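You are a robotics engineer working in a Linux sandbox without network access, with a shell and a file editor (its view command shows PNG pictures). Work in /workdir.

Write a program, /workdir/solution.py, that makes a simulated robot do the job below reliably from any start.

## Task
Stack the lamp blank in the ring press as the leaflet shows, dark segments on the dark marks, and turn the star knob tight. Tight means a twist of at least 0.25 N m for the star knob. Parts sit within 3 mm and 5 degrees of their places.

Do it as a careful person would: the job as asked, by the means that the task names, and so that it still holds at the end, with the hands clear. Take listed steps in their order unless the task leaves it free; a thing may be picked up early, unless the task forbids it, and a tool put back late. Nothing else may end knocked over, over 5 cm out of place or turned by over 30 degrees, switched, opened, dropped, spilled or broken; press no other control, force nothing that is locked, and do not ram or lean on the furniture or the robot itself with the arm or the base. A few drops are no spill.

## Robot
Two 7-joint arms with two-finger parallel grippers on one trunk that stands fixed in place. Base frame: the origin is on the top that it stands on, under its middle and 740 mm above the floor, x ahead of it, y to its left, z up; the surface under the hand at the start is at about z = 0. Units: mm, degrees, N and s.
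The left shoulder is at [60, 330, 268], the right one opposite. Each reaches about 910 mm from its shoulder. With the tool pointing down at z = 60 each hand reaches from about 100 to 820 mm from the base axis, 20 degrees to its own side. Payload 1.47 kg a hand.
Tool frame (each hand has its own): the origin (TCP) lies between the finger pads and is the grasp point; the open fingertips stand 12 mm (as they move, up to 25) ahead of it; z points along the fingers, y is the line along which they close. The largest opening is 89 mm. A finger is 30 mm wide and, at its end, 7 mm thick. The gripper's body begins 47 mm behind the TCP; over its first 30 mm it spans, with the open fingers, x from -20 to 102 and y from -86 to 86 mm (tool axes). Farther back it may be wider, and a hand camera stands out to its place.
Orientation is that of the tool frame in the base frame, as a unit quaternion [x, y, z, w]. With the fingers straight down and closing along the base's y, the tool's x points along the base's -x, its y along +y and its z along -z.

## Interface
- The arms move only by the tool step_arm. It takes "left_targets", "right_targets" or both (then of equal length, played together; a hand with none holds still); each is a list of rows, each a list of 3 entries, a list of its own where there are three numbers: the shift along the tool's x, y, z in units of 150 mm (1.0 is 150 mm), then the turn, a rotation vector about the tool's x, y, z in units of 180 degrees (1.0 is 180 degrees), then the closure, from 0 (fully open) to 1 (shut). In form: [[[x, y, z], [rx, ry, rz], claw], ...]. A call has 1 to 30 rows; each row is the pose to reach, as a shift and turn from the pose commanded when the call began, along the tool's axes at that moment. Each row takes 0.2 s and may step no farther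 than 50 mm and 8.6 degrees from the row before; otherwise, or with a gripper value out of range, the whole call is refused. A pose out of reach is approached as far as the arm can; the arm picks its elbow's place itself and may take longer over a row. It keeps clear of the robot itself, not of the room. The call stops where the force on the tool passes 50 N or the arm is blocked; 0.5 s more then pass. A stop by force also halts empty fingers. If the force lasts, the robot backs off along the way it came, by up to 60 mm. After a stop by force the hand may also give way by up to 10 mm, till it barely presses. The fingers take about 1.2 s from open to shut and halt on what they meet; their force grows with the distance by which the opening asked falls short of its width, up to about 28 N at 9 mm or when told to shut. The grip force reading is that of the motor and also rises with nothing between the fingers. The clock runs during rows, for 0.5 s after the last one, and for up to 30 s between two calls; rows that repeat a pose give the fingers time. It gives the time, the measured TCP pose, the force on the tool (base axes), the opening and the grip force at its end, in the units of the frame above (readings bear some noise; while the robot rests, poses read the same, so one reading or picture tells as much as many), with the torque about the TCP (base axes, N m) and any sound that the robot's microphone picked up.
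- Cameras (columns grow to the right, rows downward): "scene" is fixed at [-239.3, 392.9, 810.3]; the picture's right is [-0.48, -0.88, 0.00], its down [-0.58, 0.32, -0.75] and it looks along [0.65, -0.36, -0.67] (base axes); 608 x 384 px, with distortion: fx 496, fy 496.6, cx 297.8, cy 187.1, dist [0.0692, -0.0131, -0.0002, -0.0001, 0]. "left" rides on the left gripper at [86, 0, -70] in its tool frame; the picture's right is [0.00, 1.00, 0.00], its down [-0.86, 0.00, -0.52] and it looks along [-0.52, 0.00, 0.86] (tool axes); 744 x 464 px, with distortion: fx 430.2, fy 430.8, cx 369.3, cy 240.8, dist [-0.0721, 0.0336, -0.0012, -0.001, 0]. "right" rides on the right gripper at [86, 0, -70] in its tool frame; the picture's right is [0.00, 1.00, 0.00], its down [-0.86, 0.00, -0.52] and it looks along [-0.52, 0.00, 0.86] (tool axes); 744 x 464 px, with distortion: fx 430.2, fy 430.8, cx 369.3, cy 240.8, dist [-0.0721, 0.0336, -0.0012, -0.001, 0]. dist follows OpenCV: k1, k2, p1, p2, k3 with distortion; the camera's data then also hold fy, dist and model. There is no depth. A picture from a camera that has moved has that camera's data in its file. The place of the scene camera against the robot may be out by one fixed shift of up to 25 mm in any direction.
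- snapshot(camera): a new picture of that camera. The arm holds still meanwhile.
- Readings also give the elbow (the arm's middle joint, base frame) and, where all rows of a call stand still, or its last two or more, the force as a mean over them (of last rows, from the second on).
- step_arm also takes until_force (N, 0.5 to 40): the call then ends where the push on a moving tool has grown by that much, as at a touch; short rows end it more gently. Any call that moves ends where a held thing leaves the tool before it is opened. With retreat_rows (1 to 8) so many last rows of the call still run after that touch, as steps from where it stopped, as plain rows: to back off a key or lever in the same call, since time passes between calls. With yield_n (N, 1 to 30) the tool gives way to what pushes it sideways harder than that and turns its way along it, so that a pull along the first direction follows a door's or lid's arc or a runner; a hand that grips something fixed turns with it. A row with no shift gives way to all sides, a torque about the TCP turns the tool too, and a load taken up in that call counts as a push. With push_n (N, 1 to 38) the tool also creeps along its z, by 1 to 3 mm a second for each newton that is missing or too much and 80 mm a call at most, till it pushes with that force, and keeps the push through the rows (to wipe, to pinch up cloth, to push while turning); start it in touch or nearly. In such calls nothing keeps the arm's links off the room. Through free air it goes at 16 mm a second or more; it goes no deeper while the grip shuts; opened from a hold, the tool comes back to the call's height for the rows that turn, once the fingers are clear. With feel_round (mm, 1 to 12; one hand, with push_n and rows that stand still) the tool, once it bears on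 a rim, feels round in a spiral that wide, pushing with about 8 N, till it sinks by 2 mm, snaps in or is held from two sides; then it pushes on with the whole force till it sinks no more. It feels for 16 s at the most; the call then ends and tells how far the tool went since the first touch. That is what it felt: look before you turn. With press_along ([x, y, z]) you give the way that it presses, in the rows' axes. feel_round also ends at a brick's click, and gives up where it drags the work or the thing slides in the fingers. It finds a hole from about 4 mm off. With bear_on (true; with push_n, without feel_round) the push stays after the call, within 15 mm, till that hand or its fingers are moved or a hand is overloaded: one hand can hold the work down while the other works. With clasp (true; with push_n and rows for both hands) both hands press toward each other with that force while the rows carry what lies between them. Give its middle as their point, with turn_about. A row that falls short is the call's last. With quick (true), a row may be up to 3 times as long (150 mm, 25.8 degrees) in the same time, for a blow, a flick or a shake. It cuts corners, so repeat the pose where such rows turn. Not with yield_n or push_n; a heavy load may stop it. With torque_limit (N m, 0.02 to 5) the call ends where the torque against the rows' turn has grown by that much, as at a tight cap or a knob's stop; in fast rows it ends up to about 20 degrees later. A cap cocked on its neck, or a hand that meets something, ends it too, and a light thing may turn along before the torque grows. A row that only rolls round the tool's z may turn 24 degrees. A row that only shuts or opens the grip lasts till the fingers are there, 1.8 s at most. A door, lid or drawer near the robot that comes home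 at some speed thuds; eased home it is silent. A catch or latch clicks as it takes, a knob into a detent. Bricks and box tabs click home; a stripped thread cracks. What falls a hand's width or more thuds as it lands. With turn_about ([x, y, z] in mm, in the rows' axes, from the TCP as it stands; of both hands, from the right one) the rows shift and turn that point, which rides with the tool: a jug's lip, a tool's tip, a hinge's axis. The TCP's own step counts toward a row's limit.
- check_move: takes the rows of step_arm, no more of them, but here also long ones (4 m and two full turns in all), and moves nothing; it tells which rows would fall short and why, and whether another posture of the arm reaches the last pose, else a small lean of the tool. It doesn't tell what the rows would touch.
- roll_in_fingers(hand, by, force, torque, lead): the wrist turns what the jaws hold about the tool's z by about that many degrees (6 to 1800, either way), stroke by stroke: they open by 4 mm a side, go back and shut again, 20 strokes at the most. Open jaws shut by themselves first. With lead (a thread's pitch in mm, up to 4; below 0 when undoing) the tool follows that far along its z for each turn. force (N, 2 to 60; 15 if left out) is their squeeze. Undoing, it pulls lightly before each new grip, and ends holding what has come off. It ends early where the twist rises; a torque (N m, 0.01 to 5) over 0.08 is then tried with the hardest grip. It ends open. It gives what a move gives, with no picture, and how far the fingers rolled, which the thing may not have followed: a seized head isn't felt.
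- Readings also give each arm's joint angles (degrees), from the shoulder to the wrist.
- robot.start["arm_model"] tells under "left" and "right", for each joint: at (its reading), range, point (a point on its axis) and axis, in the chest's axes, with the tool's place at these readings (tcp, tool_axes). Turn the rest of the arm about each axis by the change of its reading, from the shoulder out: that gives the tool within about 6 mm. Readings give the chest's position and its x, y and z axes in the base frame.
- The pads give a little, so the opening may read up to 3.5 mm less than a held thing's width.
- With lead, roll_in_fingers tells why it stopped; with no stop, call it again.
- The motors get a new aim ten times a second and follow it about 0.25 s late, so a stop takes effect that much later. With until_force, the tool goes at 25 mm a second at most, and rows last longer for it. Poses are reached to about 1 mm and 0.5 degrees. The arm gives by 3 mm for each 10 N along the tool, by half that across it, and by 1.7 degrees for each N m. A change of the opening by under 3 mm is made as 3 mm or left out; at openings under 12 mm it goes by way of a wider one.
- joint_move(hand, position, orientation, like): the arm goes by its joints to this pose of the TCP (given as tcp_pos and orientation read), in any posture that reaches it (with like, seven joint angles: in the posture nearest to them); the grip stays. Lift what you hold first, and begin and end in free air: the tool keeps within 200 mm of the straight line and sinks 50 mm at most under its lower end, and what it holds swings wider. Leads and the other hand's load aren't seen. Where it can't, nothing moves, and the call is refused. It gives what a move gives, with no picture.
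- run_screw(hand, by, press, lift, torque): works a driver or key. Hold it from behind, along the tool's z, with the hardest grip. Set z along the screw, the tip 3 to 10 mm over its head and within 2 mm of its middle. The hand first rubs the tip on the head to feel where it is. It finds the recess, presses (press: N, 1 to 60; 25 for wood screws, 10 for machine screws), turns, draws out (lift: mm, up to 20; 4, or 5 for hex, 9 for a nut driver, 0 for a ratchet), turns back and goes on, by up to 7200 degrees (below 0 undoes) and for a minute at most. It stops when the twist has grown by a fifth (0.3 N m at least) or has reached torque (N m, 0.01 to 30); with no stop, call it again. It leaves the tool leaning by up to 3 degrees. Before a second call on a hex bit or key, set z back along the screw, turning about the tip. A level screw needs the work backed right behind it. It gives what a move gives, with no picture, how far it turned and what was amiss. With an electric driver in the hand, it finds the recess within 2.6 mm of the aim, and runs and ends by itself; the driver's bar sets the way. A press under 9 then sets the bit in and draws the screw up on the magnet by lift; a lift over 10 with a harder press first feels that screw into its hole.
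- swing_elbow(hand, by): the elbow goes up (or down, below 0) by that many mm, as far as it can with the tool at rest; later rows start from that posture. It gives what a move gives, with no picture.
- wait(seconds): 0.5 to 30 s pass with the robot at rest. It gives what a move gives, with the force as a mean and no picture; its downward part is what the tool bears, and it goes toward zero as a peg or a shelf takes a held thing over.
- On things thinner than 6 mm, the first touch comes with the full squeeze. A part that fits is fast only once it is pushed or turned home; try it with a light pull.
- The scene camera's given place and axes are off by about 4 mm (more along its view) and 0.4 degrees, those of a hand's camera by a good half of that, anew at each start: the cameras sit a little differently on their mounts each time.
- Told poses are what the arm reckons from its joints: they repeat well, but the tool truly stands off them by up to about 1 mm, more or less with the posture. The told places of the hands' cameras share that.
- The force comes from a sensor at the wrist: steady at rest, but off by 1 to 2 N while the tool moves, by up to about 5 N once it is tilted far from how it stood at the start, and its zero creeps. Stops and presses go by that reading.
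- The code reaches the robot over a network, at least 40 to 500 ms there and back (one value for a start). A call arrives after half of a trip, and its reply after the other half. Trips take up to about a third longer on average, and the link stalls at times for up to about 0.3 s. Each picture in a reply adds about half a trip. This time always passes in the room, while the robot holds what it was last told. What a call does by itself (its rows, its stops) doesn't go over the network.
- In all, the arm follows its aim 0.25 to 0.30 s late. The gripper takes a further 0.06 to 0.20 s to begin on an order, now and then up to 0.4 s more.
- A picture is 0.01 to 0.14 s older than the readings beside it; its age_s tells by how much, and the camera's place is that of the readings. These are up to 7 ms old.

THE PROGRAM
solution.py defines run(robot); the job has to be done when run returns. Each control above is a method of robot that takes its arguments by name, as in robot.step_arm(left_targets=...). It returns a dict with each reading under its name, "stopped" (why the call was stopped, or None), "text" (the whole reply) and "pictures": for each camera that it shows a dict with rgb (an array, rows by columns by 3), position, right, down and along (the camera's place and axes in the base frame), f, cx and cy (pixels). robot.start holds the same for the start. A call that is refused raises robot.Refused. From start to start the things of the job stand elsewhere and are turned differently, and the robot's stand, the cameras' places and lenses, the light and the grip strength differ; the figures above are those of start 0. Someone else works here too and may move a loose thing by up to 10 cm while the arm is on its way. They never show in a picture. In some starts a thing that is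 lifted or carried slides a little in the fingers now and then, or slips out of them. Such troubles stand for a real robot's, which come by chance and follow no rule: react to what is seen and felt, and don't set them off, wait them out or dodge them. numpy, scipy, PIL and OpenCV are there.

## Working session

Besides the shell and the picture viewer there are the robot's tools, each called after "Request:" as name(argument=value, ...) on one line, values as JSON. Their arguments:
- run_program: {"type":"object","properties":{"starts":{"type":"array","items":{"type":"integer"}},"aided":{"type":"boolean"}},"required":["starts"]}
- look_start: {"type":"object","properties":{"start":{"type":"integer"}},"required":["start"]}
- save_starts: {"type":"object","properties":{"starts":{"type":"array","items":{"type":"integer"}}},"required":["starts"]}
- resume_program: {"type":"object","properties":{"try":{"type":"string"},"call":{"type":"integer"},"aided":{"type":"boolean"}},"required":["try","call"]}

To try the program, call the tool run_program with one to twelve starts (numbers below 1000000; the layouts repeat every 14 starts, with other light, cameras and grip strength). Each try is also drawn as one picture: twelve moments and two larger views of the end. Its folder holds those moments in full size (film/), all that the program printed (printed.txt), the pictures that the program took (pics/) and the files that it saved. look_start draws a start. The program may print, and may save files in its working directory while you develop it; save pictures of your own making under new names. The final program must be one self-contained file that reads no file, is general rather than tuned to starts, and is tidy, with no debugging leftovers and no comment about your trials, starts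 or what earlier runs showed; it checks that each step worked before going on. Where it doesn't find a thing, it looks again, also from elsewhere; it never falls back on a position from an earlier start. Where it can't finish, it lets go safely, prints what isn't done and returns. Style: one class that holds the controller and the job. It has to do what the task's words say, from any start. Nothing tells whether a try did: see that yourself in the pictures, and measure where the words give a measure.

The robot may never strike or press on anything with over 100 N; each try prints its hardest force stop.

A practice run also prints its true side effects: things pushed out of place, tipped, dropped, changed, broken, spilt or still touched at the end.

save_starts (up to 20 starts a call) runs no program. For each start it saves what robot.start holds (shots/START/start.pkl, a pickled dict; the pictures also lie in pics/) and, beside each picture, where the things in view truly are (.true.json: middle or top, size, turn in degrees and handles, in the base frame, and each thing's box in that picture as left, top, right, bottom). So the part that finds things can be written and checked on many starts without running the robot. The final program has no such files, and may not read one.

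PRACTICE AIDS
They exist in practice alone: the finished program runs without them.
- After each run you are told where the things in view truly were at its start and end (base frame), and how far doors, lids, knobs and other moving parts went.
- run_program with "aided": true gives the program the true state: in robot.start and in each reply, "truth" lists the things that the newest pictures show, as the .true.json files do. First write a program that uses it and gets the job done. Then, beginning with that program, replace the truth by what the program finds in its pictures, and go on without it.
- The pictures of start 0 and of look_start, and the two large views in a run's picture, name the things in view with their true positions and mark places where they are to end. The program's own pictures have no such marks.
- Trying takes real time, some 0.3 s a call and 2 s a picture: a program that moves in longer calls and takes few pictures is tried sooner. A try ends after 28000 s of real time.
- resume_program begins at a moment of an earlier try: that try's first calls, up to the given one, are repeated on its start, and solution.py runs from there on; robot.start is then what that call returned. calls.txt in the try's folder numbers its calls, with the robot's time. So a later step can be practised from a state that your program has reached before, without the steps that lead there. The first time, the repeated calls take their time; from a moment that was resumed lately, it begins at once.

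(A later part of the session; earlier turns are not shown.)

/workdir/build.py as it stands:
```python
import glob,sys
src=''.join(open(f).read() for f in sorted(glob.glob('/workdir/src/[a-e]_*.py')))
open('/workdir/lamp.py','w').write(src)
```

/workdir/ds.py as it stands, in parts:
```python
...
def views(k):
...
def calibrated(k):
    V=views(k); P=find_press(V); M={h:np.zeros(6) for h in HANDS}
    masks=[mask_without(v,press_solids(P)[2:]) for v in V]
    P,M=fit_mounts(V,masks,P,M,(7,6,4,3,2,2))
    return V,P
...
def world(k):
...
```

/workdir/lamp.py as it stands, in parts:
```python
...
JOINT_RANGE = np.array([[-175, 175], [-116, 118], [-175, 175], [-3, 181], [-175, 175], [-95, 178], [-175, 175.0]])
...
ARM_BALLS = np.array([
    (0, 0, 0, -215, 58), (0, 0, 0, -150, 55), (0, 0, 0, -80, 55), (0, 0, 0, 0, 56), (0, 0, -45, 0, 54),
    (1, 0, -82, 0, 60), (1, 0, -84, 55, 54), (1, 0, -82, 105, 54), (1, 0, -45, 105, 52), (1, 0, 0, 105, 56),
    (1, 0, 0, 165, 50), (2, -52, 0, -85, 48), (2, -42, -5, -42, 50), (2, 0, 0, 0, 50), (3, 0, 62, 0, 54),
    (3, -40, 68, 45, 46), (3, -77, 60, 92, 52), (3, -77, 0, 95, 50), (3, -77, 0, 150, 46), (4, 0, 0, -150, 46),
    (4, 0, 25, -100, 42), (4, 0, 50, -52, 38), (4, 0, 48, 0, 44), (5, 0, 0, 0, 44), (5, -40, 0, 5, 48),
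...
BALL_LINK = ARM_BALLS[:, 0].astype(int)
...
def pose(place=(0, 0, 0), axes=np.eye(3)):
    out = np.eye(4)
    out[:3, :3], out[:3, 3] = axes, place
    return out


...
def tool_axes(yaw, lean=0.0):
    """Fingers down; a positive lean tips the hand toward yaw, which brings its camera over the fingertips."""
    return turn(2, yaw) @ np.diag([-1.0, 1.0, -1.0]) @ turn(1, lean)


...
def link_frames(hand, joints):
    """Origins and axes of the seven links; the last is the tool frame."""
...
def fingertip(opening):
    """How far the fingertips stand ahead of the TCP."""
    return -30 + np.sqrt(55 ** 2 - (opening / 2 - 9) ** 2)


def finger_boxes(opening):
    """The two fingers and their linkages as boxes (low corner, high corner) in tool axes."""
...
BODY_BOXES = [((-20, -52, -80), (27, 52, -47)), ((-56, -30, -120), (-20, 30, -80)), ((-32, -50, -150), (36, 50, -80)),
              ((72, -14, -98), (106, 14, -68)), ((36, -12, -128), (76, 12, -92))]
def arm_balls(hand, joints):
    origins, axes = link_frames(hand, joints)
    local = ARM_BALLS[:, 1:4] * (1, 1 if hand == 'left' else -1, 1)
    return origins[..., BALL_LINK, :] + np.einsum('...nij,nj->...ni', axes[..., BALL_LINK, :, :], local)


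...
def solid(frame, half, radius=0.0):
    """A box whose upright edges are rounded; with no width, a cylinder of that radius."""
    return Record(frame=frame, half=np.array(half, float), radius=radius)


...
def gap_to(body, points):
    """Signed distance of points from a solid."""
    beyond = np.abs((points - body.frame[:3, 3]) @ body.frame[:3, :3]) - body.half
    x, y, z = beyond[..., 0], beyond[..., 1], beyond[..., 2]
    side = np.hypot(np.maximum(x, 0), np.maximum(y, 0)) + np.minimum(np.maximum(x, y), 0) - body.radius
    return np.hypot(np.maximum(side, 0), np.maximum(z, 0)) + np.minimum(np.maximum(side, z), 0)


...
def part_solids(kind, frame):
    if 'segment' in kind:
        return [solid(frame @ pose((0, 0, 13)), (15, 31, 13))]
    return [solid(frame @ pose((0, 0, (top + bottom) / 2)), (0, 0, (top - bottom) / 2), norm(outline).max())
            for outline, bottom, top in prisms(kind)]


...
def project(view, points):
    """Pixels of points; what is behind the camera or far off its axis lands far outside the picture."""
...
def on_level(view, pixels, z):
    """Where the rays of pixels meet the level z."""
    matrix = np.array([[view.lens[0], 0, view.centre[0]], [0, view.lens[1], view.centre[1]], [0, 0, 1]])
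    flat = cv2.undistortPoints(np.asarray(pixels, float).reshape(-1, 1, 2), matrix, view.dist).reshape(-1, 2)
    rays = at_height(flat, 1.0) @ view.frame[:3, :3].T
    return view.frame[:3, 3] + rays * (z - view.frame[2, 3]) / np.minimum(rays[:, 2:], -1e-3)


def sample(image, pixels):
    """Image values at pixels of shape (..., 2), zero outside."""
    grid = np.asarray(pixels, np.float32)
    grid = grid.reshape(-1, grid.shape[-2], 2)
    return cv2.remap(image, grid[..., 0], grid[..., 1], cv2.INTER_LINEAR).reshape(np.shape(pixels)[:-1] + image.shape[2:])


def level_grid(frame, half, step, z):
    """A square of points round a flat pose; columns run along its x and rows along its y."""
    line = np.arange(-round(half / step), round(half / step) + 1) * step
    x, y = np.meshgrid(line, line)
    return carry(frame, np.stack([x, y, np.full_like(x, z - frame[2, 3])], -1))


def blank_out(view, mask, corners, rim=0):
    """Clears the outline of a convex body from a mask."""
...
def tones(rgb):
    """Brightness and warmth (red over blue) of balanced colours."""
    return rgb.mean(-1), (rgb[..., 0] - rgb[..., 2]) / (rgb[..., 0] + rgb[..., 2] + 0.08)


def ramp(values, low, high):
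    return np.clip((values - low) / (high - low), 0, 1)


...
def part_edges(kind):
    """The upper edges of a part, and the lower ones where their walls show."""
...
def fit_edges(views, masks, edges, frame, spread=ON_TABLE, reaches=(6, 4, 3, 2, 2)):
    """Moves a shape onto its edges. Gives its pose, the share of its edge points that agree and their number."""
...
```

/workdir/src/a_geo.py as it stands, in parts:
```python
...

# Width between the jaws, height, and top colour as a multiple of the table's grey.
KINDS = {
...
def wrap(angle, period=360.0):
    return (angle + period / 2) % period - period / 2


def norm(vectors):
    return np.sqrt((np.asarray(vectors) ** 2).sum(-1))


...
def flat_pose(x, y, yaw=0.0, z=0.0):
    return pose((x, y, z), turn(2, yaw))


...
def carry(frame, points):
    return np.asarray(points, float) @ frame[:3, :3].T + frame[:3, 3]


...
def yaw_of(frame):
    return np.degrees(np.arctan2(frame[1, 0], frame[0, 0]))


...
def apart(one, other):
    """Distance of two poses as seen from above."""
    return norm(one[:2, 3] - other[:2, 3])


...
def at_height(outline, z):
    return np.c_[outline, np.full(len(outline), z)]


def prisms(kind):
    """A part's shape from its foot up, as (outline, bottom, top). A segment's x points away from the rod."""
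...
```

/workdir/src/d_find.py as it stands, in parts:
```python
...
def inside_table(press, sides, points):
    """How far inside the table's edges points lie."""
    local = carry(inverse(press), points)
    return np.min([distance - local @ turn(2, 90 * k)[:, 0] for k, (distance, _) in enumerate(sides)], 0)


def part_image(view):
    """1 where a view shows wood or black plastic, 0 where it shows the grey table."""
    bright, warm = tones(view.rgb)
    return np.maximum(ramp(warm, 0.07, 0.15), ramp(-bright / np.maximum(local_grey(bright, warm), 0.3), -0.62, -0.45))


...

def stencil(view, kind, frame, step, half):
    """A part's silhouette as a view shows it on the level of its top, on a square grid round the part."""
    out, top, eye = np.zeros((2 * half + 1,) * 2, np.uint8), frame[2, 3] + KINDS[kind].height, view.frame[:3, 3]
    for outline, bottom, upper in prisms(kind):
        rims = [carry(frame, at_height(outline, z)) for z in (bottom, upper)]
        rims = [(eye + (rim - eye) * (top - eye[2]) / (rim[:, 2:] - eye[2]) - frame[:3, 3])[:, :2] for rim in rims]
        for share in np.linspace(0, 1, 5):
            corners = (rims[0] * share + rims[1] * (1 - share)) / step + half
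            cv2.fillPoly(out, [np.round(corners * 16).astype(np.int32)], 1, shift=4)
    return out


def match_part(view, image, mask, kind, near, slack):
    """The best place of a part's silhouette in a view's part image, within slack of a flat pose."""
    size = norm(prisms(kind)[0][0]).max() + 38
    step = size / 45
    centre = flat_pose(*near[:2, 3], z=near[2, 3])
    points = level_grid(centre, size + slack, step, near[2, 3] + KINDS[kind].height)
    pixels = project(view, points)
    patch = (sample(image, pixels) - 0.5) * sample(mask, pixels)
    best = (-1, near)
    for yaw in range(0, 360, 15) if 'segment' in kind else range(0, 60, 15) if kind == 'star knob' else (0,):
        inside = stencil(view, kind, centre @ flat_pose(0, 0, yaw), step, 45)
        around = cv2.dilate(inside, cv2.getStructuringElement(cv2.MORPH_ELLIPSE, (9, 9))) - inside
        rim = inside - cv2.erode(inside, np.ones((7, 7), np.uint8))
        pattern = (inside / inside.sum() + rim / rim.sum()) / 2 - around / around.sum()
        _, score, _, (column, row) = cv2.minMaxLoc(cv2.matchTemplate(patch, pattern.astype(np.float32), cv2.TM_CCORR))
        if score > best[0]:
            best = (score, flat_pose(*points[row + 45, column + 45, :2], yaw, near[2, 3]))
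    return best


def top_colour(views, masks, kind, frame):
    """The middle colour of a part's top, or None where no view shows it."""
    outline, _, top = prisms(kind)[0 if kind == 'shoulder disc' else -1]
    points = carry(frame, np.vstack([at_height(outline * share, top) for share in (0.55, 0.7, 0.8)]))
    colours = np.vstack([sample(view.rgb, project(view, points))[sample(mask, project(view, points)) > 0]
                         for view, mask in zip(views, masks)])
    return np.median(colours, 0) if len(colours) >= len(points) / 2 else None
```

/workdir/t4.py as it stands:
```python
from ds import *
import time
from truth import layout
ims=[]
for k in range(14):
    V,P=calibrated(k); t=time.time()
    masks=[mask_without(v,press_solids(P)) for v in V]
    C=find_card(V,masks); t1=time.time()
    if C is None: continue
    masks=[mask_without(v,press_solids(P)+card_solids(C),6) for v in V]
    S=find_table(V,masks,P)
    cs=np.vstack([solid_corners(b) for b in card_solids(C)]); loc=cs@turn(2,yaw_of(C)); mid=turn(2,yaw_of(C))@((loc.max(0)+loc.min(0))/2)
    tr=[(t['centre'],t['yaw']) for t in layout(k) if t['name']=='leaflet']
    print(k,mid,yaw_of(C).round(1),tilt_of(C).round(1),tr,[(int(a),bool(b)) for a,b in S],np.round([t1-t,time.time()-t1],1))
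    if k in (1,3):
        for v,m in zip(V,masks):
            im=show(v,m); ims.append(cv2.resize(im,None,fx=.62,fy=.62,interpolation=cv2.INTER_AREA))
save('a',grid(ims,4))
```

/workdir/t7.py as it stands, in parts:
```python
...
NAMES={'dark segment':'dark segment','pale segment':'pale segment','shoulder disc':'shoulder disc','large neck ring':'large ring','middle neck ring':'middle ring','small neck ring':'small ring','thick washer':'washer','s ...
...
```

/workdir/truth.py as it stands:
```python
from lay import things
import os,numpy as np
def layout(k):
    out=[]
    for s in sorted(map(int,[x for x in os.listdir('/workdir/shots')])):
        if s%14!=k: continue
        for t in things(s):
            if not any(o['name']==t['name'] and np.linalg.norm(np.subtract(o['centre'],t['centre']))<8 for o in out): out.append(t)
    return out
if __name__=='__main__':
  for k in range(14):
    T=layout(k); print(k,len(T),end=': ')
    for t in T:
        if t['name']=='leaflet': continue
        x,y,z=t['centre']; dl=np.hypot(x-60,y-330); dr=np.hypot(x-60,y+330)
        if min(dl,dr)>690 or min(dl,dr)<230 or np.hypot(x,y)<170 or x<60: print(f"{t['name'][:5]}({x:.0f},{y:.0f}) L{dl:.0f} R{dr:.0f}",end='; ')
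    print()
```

View /workdir/pics/a.png

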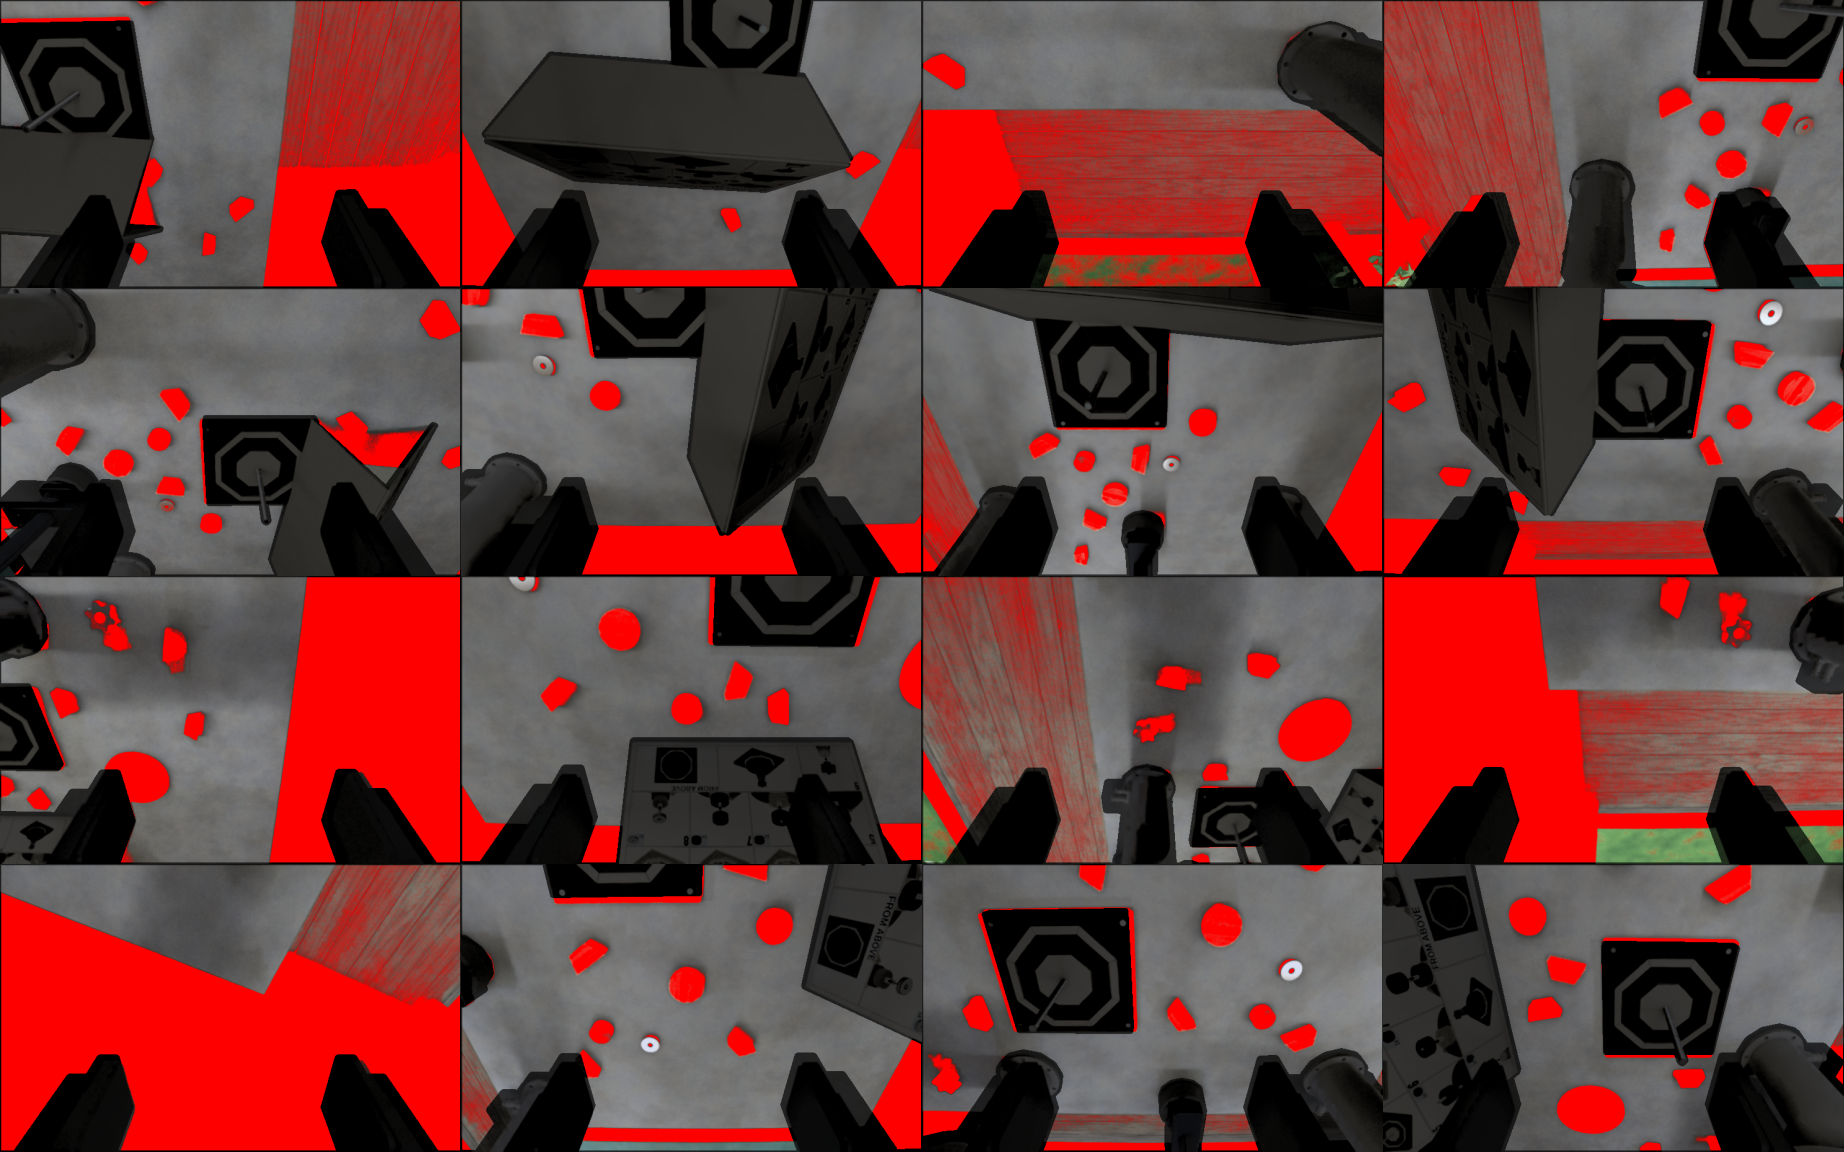

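```bash
cd /workdir; python3 - <<'E'
s=open('src/d_find.py').read()
a=s.index('def part_image'); b=s.index('def stencil')
s=s[:a]+'''def wood_image(view):
    """1 where a view shows wood, 0 where it shows the grey table."""
    bright, warm = tones(view.rgb)
    return ramp(warm + 0.08 * ramp(bright, 1.3, 1.7), 0.07, 0.15)


'''+s[b:]
s=s.replace("range(0, 360, 15) if 'segment' in kind else range(0, 60, 15) if kind == 'star knob' else (0,)","range(0, 360, 15) if 'segment' in kind else (0,)")
s+='''

def colour_fits(kind, colour):
    if colour is None:
        return False
    red, green, blue = colour
    found = (colour.mean(), (red - green) / (red + green + 0.08), (green - blue) / (green + blue + 0.08))
    return all(low <= value <= high for value, (low, high) in zip(found, KINDS[kind].colour))


def footprint(view, z, step):
    """A grid on the level z over what a view shows, as far as that is near enough to be of use."""
    height, width = view.clear.shape
    rim = on_level(view, [(x, y) for x in (0, width / 2, width) for y in (0, height)], z)[:, :2]
    rim = np.clip(rim, view.frame[:2, 3] - 750, view.frame[:2, 3] + 750)
    return level_grid(flat_pose(*(rim.min(0) + rim.max(0)) / 2), np.ptp(rim, axis=0).max() / 2, step, z)


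def ring_mean(image, inner, outer, step):
    line = np.arange(-int(outer / step), int(outer / step) + 1) * step
    radius = np.hypot(*np.meshgrid(line, line))
    ring = ((radius >= inner) & (radius <= outer)).astype(np.float32)
    return cv2.filter2D(image, -1, ring / ring.sum())


def spot_guesses(view, mask, kind, z=0.0):
    """Places of the washer by its dark hole, or of the knob by the orange dot on black."""
    step, points = 2.0, footprint(view, z + KINDS[kind].height, 2.0)
    pixels = project(view, points)
    bright, warm = tones(sample(view.rgb, pixels))
    seen = ring_mean(sample(mask, pixels).astype(np.float32), 0, 12, step) > 0.9
    if kind == 'washer':
        face = ring_mean(bright, 8, 14, step)
        uneven = np.sqrt(np.abs(ring_mean(bright ** 2, 8, 14, step) - face ** 2))
        score = (face - ring_mean(bright, 0, 3, step) - 2 * uneven) / (face + 0.1) * (ring_mean(warm, 8, 14, step) < 0.16)
    else:
        score = 1.5 * (ring_mean(warm, 0, 5, step) - ring_mean(warm, 10, 17, step)) * (ring_mean(bright, 10, 17, step) < 0.7)
    score = (score * seen).astype(np.float32)
    peaks = np.argwhere((score > 0.17) & (score == cv2.dilate(score, np.ones((15, 15), np.uint8))))
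    peaks = sorted(peaks, key=lambda peak: -score[tuple(peak)])[:4]
    return [[(kind, flat_pose(*points[tuple(peak)][:2], yaw, z)) for yaw in ((0,) if kind == 'washer' else (0, 15, 30, 45))]
            for peak in peaks]


def blob_guesses(view, image, mask, kinds):
    """For each patch of wood in a view, the kinds whose colour and silhouette it has, with their places."""
    patches = cv2.morphologyEx((image > 0.5).astype(np.uint8) * mask, cv2.MORPH_OPEN, np.ones((5, 5), np.uint8))
    guesses = []
    for outline in cv2.findContours(patches, cv2.RETR_EXTERNAL, cv2.CHAIN_APPROX_SIMPLE)[0]:
        rim = on_level(view, outline[:, 0], 15)[:, :2].astype(np.float32)
        centre, radius = cv2.minEnclosingCircle(rim)
        if cv2.contourArea(rim) < 600 or radius > 220:
            continue
        matches = []
        for kind in kinds:
            size = norm(prisms(kind)[0][0]).max()
            if radius > 0.7 * size:
                score, frame = match_part(view, image, mask, kind, flat_pose(*centre), abs(radius - size) + 12)
                if score > 0.45 and colour_fits(kind, top_colour([view], [mask], kind, frame)):
                    matches.append((score, kind, frame))
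        guesses.append([(kind, frame) for score, kind, frame in matches if score > max(matches)[0] - 0.15])
    return guesses


def confirm(views, masks, guesses):
    """The best of some guesses at one thing once they are fitted to all views, or None if none holds."""
    fits = []
    for kind, frame in guesses:
        frame, share, count = fit_edges(views, masks, part_edges(kind), frame, reaches=(5, 4, 3, 2, 2))
        if share > 0.5 and count > 25 and colour_fits(kind, top_colour(views, masks, kind, frame)):
            fits.append(Record(kind=kind, frame=frame, share=share, count=count))
    return max(fits, key=lambda fit: fit.share, default=None)


def find_parts(views, masks):
    """All parts that lie flat on the table in the unmasked regions of the views."""
    parts, masks = [], [mask.copy() for mask in masks]
    for view, mask in zip(views, masks):
        image, known = wood_image(view), -1
        while known < len(parts):
            known = len(parts)
            for guesses in (blob_guesses(view, image, mask, list(KINDS)[:6]) + spot_guesses(view, mask, 'washer')
                            + spot_guesses(view, mask, 'star knob')):
                part = confirm(views, masks, guesses)
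                if part and all(apart(part.frame, other.frame) > 28 for other in parts):
                    parts.append(part)
                    for other, its_mask in zip(views, masks):
                        for outline, bottom, top in prisms(part.kind):
                            corners = np.vstack([at_height(outline, bottom), at_height(outline, top)])
                            blank_out(other, its_mask, carry(part.frame, corners), 2)
    return parts


def table_mask(view, mask, press, sides):
    """Limits a mask to the table."""
    height, width = mask.shape
    columns, rows = np.meshgrid(np.arange(2, width, 4), np.arange(2, height, 4))
    points = on_level(view, np.stack([columns, rows], -1), 0)
    inside = (inside_table(press, sides, points) > 12) & (norm(points - view.frame[:3, 3]) < 1000)
    return mask * cv2.resize(inside.reshape(rows.shape).astype(np.uint8), (width, height), interpolation=cv2.INTER_NEAREST)
'''
open('src/d_find.py','w').write(s)
s=open('src/a_geo.py').read()
a=s.index('# Width between'); b=s.index('ORDER =')
s=s[:a]+'''# Colours are ranges of brightness (the table's is 1), of red over green and of green over blue.
DARK_WOOD, PALE_WOOD = ((0.1, 1.25), (0.065, 0.21), (0.02, 0.22)), ((0.7, 2.6), (-0.01, 0.1), (0.05, 0.26))
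KINDS = {
    'dark segment': Record(width=30.0, height=26.0, colour=DARK_WOOD),
    'pale segment': Record(width=30.0, height=26.0, colour=PALE_WOOD),
    'shoulder disc': Record(width=53.0, height=36.0, colour=((0.1, 1.4), (0.13, 0.33), (0.09, 0.36))),
    'large ring': Record(width=58.0, height=20.0, colour=PALE_WOOD),
    'middle ring': Record(width=50.0, height=20.0, colour=((0.2, 1.4), (0.21, 0.5), (0.0, 0.22))),
    'small ring': Record(width=42.0, height=20.0, colour=DARK_WOOD),
    'washer': Record(width=36.0, height=9.0, colour=((0.3, 3.0), (-0.08, 0.08), (-0.08, 0.15))),
    'star knob': Record(width=49.0, height=30.0, colour=((0.0, 0.7), (-0.06, 0.1), (-0.06, 0.14))),
}
'''+s[b:]
open('src/a_geo.py','w').write(s)
E
cat > t8.py <<'E'
from ds import *
from truth import layout
from t7 import NAMES
import time,sys
stat={}
for k in range(14):
    V,P,C,S,M=world(k); t0=time.time()
    M=[table_mask(v,m,P,S) for v,m in zip(V,M)]
    parts=find_parts(V,M); T=[t for t in layout(k) if t['name']!='leaflet']; msg=[]
    for p in parts:
        t=min(T,key=lambda t:norm(t['centre'][:2]-p.frame[:2,3])); d=p.frame[:2,3]-t['centre'][:2]
        if norm(d)>6 or NAMES[t['name']]!=p.kind: msg.append(f"EXTRA {p.kind} {p.frame[:2,3].round()} {p.share:.2f} {p.count} near {t['name']} {d.round()}")
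        else: t['ok']=1; stat.setdefault(p.kind,[]).append([*(d@p.frame[:2,:2]),wrap(yaw_of(p.frame)-t['yaw']),p.share,p.count])
    print(k,len(parts),round(time.time()-t0,1),msg,'MISS',[(t['name'],t['centre']) for t in T if 'ok' not in t])
for kind,a in stat.items():
    a=np.array(a); print(kind,len(a),'mean',a.mean(0),'sd',a.std(0),'min',a.min(0))
for kind in list(KINDS)[:2]: print(np.array(stat[kind])[:16,2].round())
print(wrap(np.array(stat['star knob'])[:,2],60).round())
E
python3 t8.py
```

```text
0 14 3.9 [] MISS []
1 12 5.3 [] MISS [('dark segment', [213.0, -369.0, 13.0]), ('pale segment', [40.0, -450.0, 13.0])]
2 14 3.7 [] MISS []
3 13 3.3 [] MISS [('shoulder disc', [630.0, -58.0, 18.0])]
4 14 3.6 [] MISS []
5 14 3.6 [] MISS []
6 14 4.2 [] MISS []
7 14 5.3 [] MISS []
8 14 4.1 ['EXTRA pale segment [ 16. 185.] 0.95 206 near pale segment [-96. 231.]'] MISS []
9 14 4.0 [] MISS []
10 14 4.4 [] MISS []
11 14 4.7 ['EXTRA dark segment [928. 192.] 0.79 89 near dark segment [ 7. -5.]'] MISS [('dark segment', [921.0, 197.0, 13.0])]
12 14 4.4 [] MISS []
13 14 3.6 [] MISS []
dark segment 54 mean [ -0.41  -0.01 -90.05   0.9  239.33] sd [ 1.25  1.17  0.7   0.07 86.03] min [ -2.76  -3.81 -91.46   0.65  97.  ]
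shoulder disc 13 mean [ -0.4   -0.21 -19.64   0.79 975.54] sd [  0.88   1.07 103.41   0.06 193.34] min [  -1.72   -2.36 -173.85    0.64  446.  ]
large ring 14 mean [ -0.12  -0.19 -58.64   0.94 452.07] sd [  0.91   1.22  91.36   0.08 102.73] min [  -1.58   -1.76 -178.17    0.73  305.  ]
middle ring 14 mean [  0.32   0.12 -38.57   0.93 312.07] sd [ 0.89  0.98 96.87  0.07 65.41] min [  -1.26   -1.82 -176.      0.7   198.  ]
star knob 14 mean [ -0.05  -0.23 -21.6    0.87 242.07] sd [  1.37   1.2  125.36   0.04  74.8 ] min [  -2.74   -2.32 -179.67    0.8   116.  ]
pale segment 54 mean [  0.01  -0.09 -90.12   0.92 279.28] sd [ 1.08  1.34  0.41  0.09 80.12] min [ -3.28  -3.79 -91.64   0.57  54.  ]
small ring 14 mean [  0.03   0.02   1.93   0.92 256.79] sd [ 1.29  1.22 97.59  0.07 56.17] min [  -2.49   -1.86 -167.      0.79  139.  ]
washer 14 mean [ -0.15  -0.37 -15.86   0.9  312.07] sd [ 1.12  1.03 92.    0.11 90.63] min [  -2.07   -2.11 -175.      0.56  130.  ]
[-90. -90. -90. -90. -89. -90. -88. -90. -91. -91. -90. -90. -88. -90. -90. -91.]
[-90. -90. -90. -90. -90. -90. -91. -90. -90. -90. -91. -90. -90. -91. -90. -90.]
[-0. -2. -1.  1. -0. -0.  0. -0. -0.  1.  1. -1. -0.  1.]
```

```bash
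cd /workdir
cat > src/e_plan.py <<'E'


# ---------------------------------------------------------------- keeping clear

JOINT_WEIGHT = np.array([1.0, 1.2, 0.8, 0.8, 0.45, 0.5, 0.25])
TABLE = solid(pose((0, 0, -500)), (3000, 3000, 500))
CEILING = solid(pose((0, 0, 1350)), (3000, 3000, 500))


def hand_balls(opening):
    """Balls that cover a gripper and its camera, as rows of centre (tool axes) and radius."""
    side = np.array([(0, 24, -126, 42), (3, 27, -75, 42), (0, opening / 2 + 28, -52, 26), (0, opening / 2 + 10, -20, 23),
                     (0, opening / 2 + 5, fingertip(opening) - 12, 20)])
    return np.vstack([side, side * (1, -1, 1, 1), [(-32, 0, -100, 42), (89, 0, -83, 27), (56, 0, -110, 29)]])


def load_balls(bodies):
    """Balls that cover held solids, which are given in tool axes."""
    rows = []
    for body in bodies:
        half = body.half + (body.radius, body.radius, 0)
        counts = np.ceil(half / 22).astype(int)
        cells = (np.indices(counts).reshape(3, -1).T * 2 + 1 - counts) * half / counts
        cells = cells[gap_to(solid(np.eye(4), body.half, body.radius), cells) < 2]
        rows.append(np.c_[carry(body.frame, cells), np.full(len(cells), 0.8 * norm(half / counts))])
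    return np.vstack(rows + [np.zeros((0, 4))])


def hand_points(opening):
    """Points that cover the surface of a gripper and its camera, in tool axes."""
    points = []
    for low, high in finger_boxes(opening) + BODY_BOXES:
        lines = [np.linspace(a, b, int((b - a) / 9) + 2) for a, b in zip(low, high)]
        grid = np.stack(np.meshgrid(*lines), -1).reshape(-1, 3)
        points.append(grid[((grid == low) | (grid == high)).any(1)])
    return np.vstack(points)


def all_balls(hand, joints, carried):
    """Centres and radii of the balls of an arm and of those that it carries."""
    origins, axes = link_frames(hand, joints)
    centres = origins[..., None, 6, :] + np.einsum('...ij,nj->...ni', axes[..., 6, :, :], carried[:, :3])
    return np.concatenate([arm_balls(hand, joints), centres], -2), np.r_[ARM_BALLS[:, 4], carried[:, 3]]


def make_gauge(hand, keep_off, carried, other=None):
    """A function that tells, for sets of joint angles, by how much each ball is farther than need be from each
    obstacle. keep_off lists (solid, distance); other holds the balls of the other arm."""
    links = np.r_[BALL_LINK, np.full(len(carried), 6)]
    moving = np.arange(len(links)) > 3
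    one, two = np.nonzero((links[:, None] < 2) & (links > 3) | (links[:, None] == 3) & (links == 6))

    def gauge(joints):
        centres, radii = all_balls(hand, np.atleast_2d(joints), carried)
        slack = [norm(centres[:, one] - centres[:, two]) - radii[one] - radii[two] - 8]
        centres, radii = centres[:, moving], radii[moving]
        slack += [gap_to(body, centres) - radii - distance for body, distance in keep_off]
        if other is not None:
            slack.append((norm(centres[:, :, None] - other[0]) - other[1]).min(2) - radii - 30)
        return np.concatenate(slack, 1)
    return gauge


def joint_distance(one, other):
    return norm((np.asarray(one) - other) * JOINT_WEIGHT)


def strain(joints):
    """A cost for joints near their stops and for an arm near full stretch."""
    room = np.minimum(joints - JOINT_RANGE[:, 0], JOINT_RANGE[:, 1] - joints)
    return (np.maximum(32 - room, 0) ** 2).sum(-1) / 12 + np.maximum(50 - joints[..., 3], 0) ** 2 / 10


def find_path(gauge, start, goals, random, rounds=500):
    """Joint angles that lead by straight steps from start to one of the goals, or None.

    What is too near an obstacle at either end may stay that near, but come no nearer.
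    """
    floor = np.minimum(0, np.minimum(gauge(start)[0], gauge(goals).min(0)) - 1.5)

    def free_part(a, b):
        line = np.linspace(a, b, int(joint_distance(a, b) / 1.5) + 2)[1:]
        blocked = np.flatnonzero((gauge(line) < floor).any(1))
        return line if len(blocked) == 0 else line[:max(blocked[0] - 1, 0)], len(blocked) == 0

    def grow(tree, target):
        near = tree[int(np.argmin(joint_distance([path[-1] for path in tree], target)))]
        line, whole = free_part(near[-1], target)
        if len(line):
            tree.append(near + [line[-1]])
        return len(line) > 0, whole

    for goal in goals:
        if free_part(start, goal)[1]:
            return [start, goal]
    trees = [[[start]], [[goal] for goal in goals]]
    for k in range(rounds):
        between = start + (goals[random.integers(len(goals))] - start) * random.random()
        target = between + random.normal(size=7) * min(8 + 0.25 * k, 70) / JOINT_WEIGHT ** 0.5
        one, other = trees[k % 2], trees[1 - k % 2]
        if grow(one, np.clip(target, JOINT_RANGE[:, 0] + 12, JOINT_RANGE[:, 1] - 12))[0] and grow(other, one[-1][-1])[1]:
            path = trees[0][-1] + trees[1][-1][-2::-1]
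            break
    else:
        return None
    for _ in range(40):
        if len(path) > 2:
            i, j = sorted(random.choice(len(path) - 1, 2, replace=False))
            a, b = (path[n] + (path[n + 1] - path[n]) * random.random() for n in (i, j))
            if free_part(a, b)[1]:
                path = path[:i + 1] + [a, b] + path[j + 1:]
    short = [0]
    while short[-1] < len(path) - 1:
        short.append(next(j for j in range(len(path) - 1, short[-1], -1)
                          if j == short[-1] + 1 or free_part(path[short[-1]], path[j])[1]))
    return [path[n] for n in short]


def hand_gap(tools, points, bodies):
    """The least distance of tool points from solids, on the straight way through some tool poses."""
    cloud = [carry(tools[0], points)]
    for start, end in zip(tools, tools[1:]):
        count = int(norm(end[:3, 3] - start[:3, 3]) / 14) + 1
        cloud += list(np.linspace(carry(start, points), carry(end, points), count + 1)[1:])
    cloud = np.vstack(cloud)
    middle = (cloud.min(0) + cloud.max(0)) / 2
    extent = norm(cloud - middle).max()
    return min([gap_to(body, cloud).min() for body in bodies if gap_to(body, middle) < extent + 20], default=20.0)


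# ---------------------------------------------------------------- grips

def make_grip(kind, centre, across, width, lean, depth):
    """A grip that closes along the direction across, with the pads' lowest corner that deep under the part's top.
    Its tool pose is in the part's frame; the middle of what the pads cover lies at centre."""
    axes = tool_axes(across - 90, lean)
    x, back = np.meshgrid(np.linspace(-15, 15, 31), np.arange(41.0))
    pad = np.c_[x.ravel(), 0 * x.ravel(), fingertip(width) - back.ravel()] @ axes.T
    lowest = pad[:, 2].min()
    middle = pad[pad[:, 2] < lowest + depth].mean(0)
    return Record(tool=pose((*(centre - middle[:2]), KINDS[kind].height - depth - lowest), axes), width=width, lean=lean)


def fitting_grips(kind):
    """The grips with which a part can be put in the press; the hand leans so that it passes the rod."""
    size, middle = KINDS[kind], np.zeros(2)
    if 'segment' in kind:
        return [make_grip(kind, middle, across, size.width, lean, 15.5) for across in (0, 180) for lean in (36, 45)]
    if kind == 'star knob':
        return [make_grip(kind, middle, 30, size.width, 0, 16)]
    return [make_grip(kind, middle, 0, size.width, lean, min(size.height - 1.8, 17)) for lean in (41, 50)]


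def fetching_grips(kind):
    """All grips that can move a part about the table."""
    size = KINDS[kind]
    holds = [(np.zeros(2), 30 if kind == 'star knob' else 0, size.width)]
    if 'segment' in kind:
        holds = [(np.array(centre), across + half_turn, width) for half_turn in (0, 180) for centre, across, width in
                 (((0, 0), 0, 30), ((4, 4.6), 67.5, 57.4), ((4, -4.6), 112.5, 57.4), ((13, 0), 90, 62))]
    depth = min(size.height - 1.8, 17 if kind == 'shoulder disc' else 21)
    return [make_grip(kind, *hold, lean, depth) for hold in holds for lean in (-25, 0, 20, 38, 48, 56, 63)]


def symmetries(kind):
    """Turns about the upright that leave a part looking the same."""
    return (0,) if 'segment' in kind else range(0, 360, 60) if kind == 'star knob' else range(0, 360, 20)
E
cat > build.py <<'E'
import glob,sys
src=''.join(open(f).read() for f in sorted(glob.glob('/workdir/src/[a-f]_*.py')))
if src!=open('/workdir/lamp.py').read(): open('/workdir/lamp.py','w').write(src)
E
python3 -c "
from ds import *
for op in (30,56,89):
    P=hand_points(op); B=np.vstack([hand_balls(op),[(0,0,-157,42)]]); d=(norm(P[:,None]-B[:,:3])-B[:,3]).min(1); print(op,len(P),d.max().round(1),P[np.argsort(-d)[[0,8,16,30]]])
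for k in KINDS: print(k,len(load_balls(part_solids(k,np.eye(4)))),load_balls(part_solids(k,np.eye(4)))[0],fitting_grips(k)[0].tool[:3,3])
"
```

```text
30 1702 8.5 [[  36.     50.   -150.  ]
 [  36.    -50.   -141.25]
 [ -32.     50.   -106.25]
 [  27.    -52.    -47.  ]]
56 1702 8.5 [[  36.     50.   -150.  ]
 [  36.    -50.   -141.25]
 [ -32.     50.   -106.25]
 [ -32.    -50.    -88.75]]
89 1682 8.5 [[  36.     50.   -150.  ]
 [  36.     50.   -141.25]
 [ -32.     50.   -106.25]
 [  36.     33.33 -150.  ]]
dark segment 2 [  0.   -15.5   13.    20.15] [ 0.   -5.73 39.28]
pale segment 2 [  0.   -15.5   13.    20.15] [ 0.   -5.73 39.28]
shoulder disc 16 [-58.5  -19.5    8.    22.97] [ 0.   -4.81 45.55]
large ring 4 [-14.5  -14.5   10.    18.25] [ 0.   -4.21 28.87]
middle ring 4 [-12.5  -12.5   10.    16.25] [ 0.   -5.12 29.91]
small ring 1 [ 0.    0.   10.   25.07] [ 0.   -5.81 30.71]
washer 1 [ 0.    0.    4.5  20.68] [ 0.   -5.23 29.95]
star knob 5 [ 0.    0.    7.5  13.82] [-0.    0.   36.77]
```

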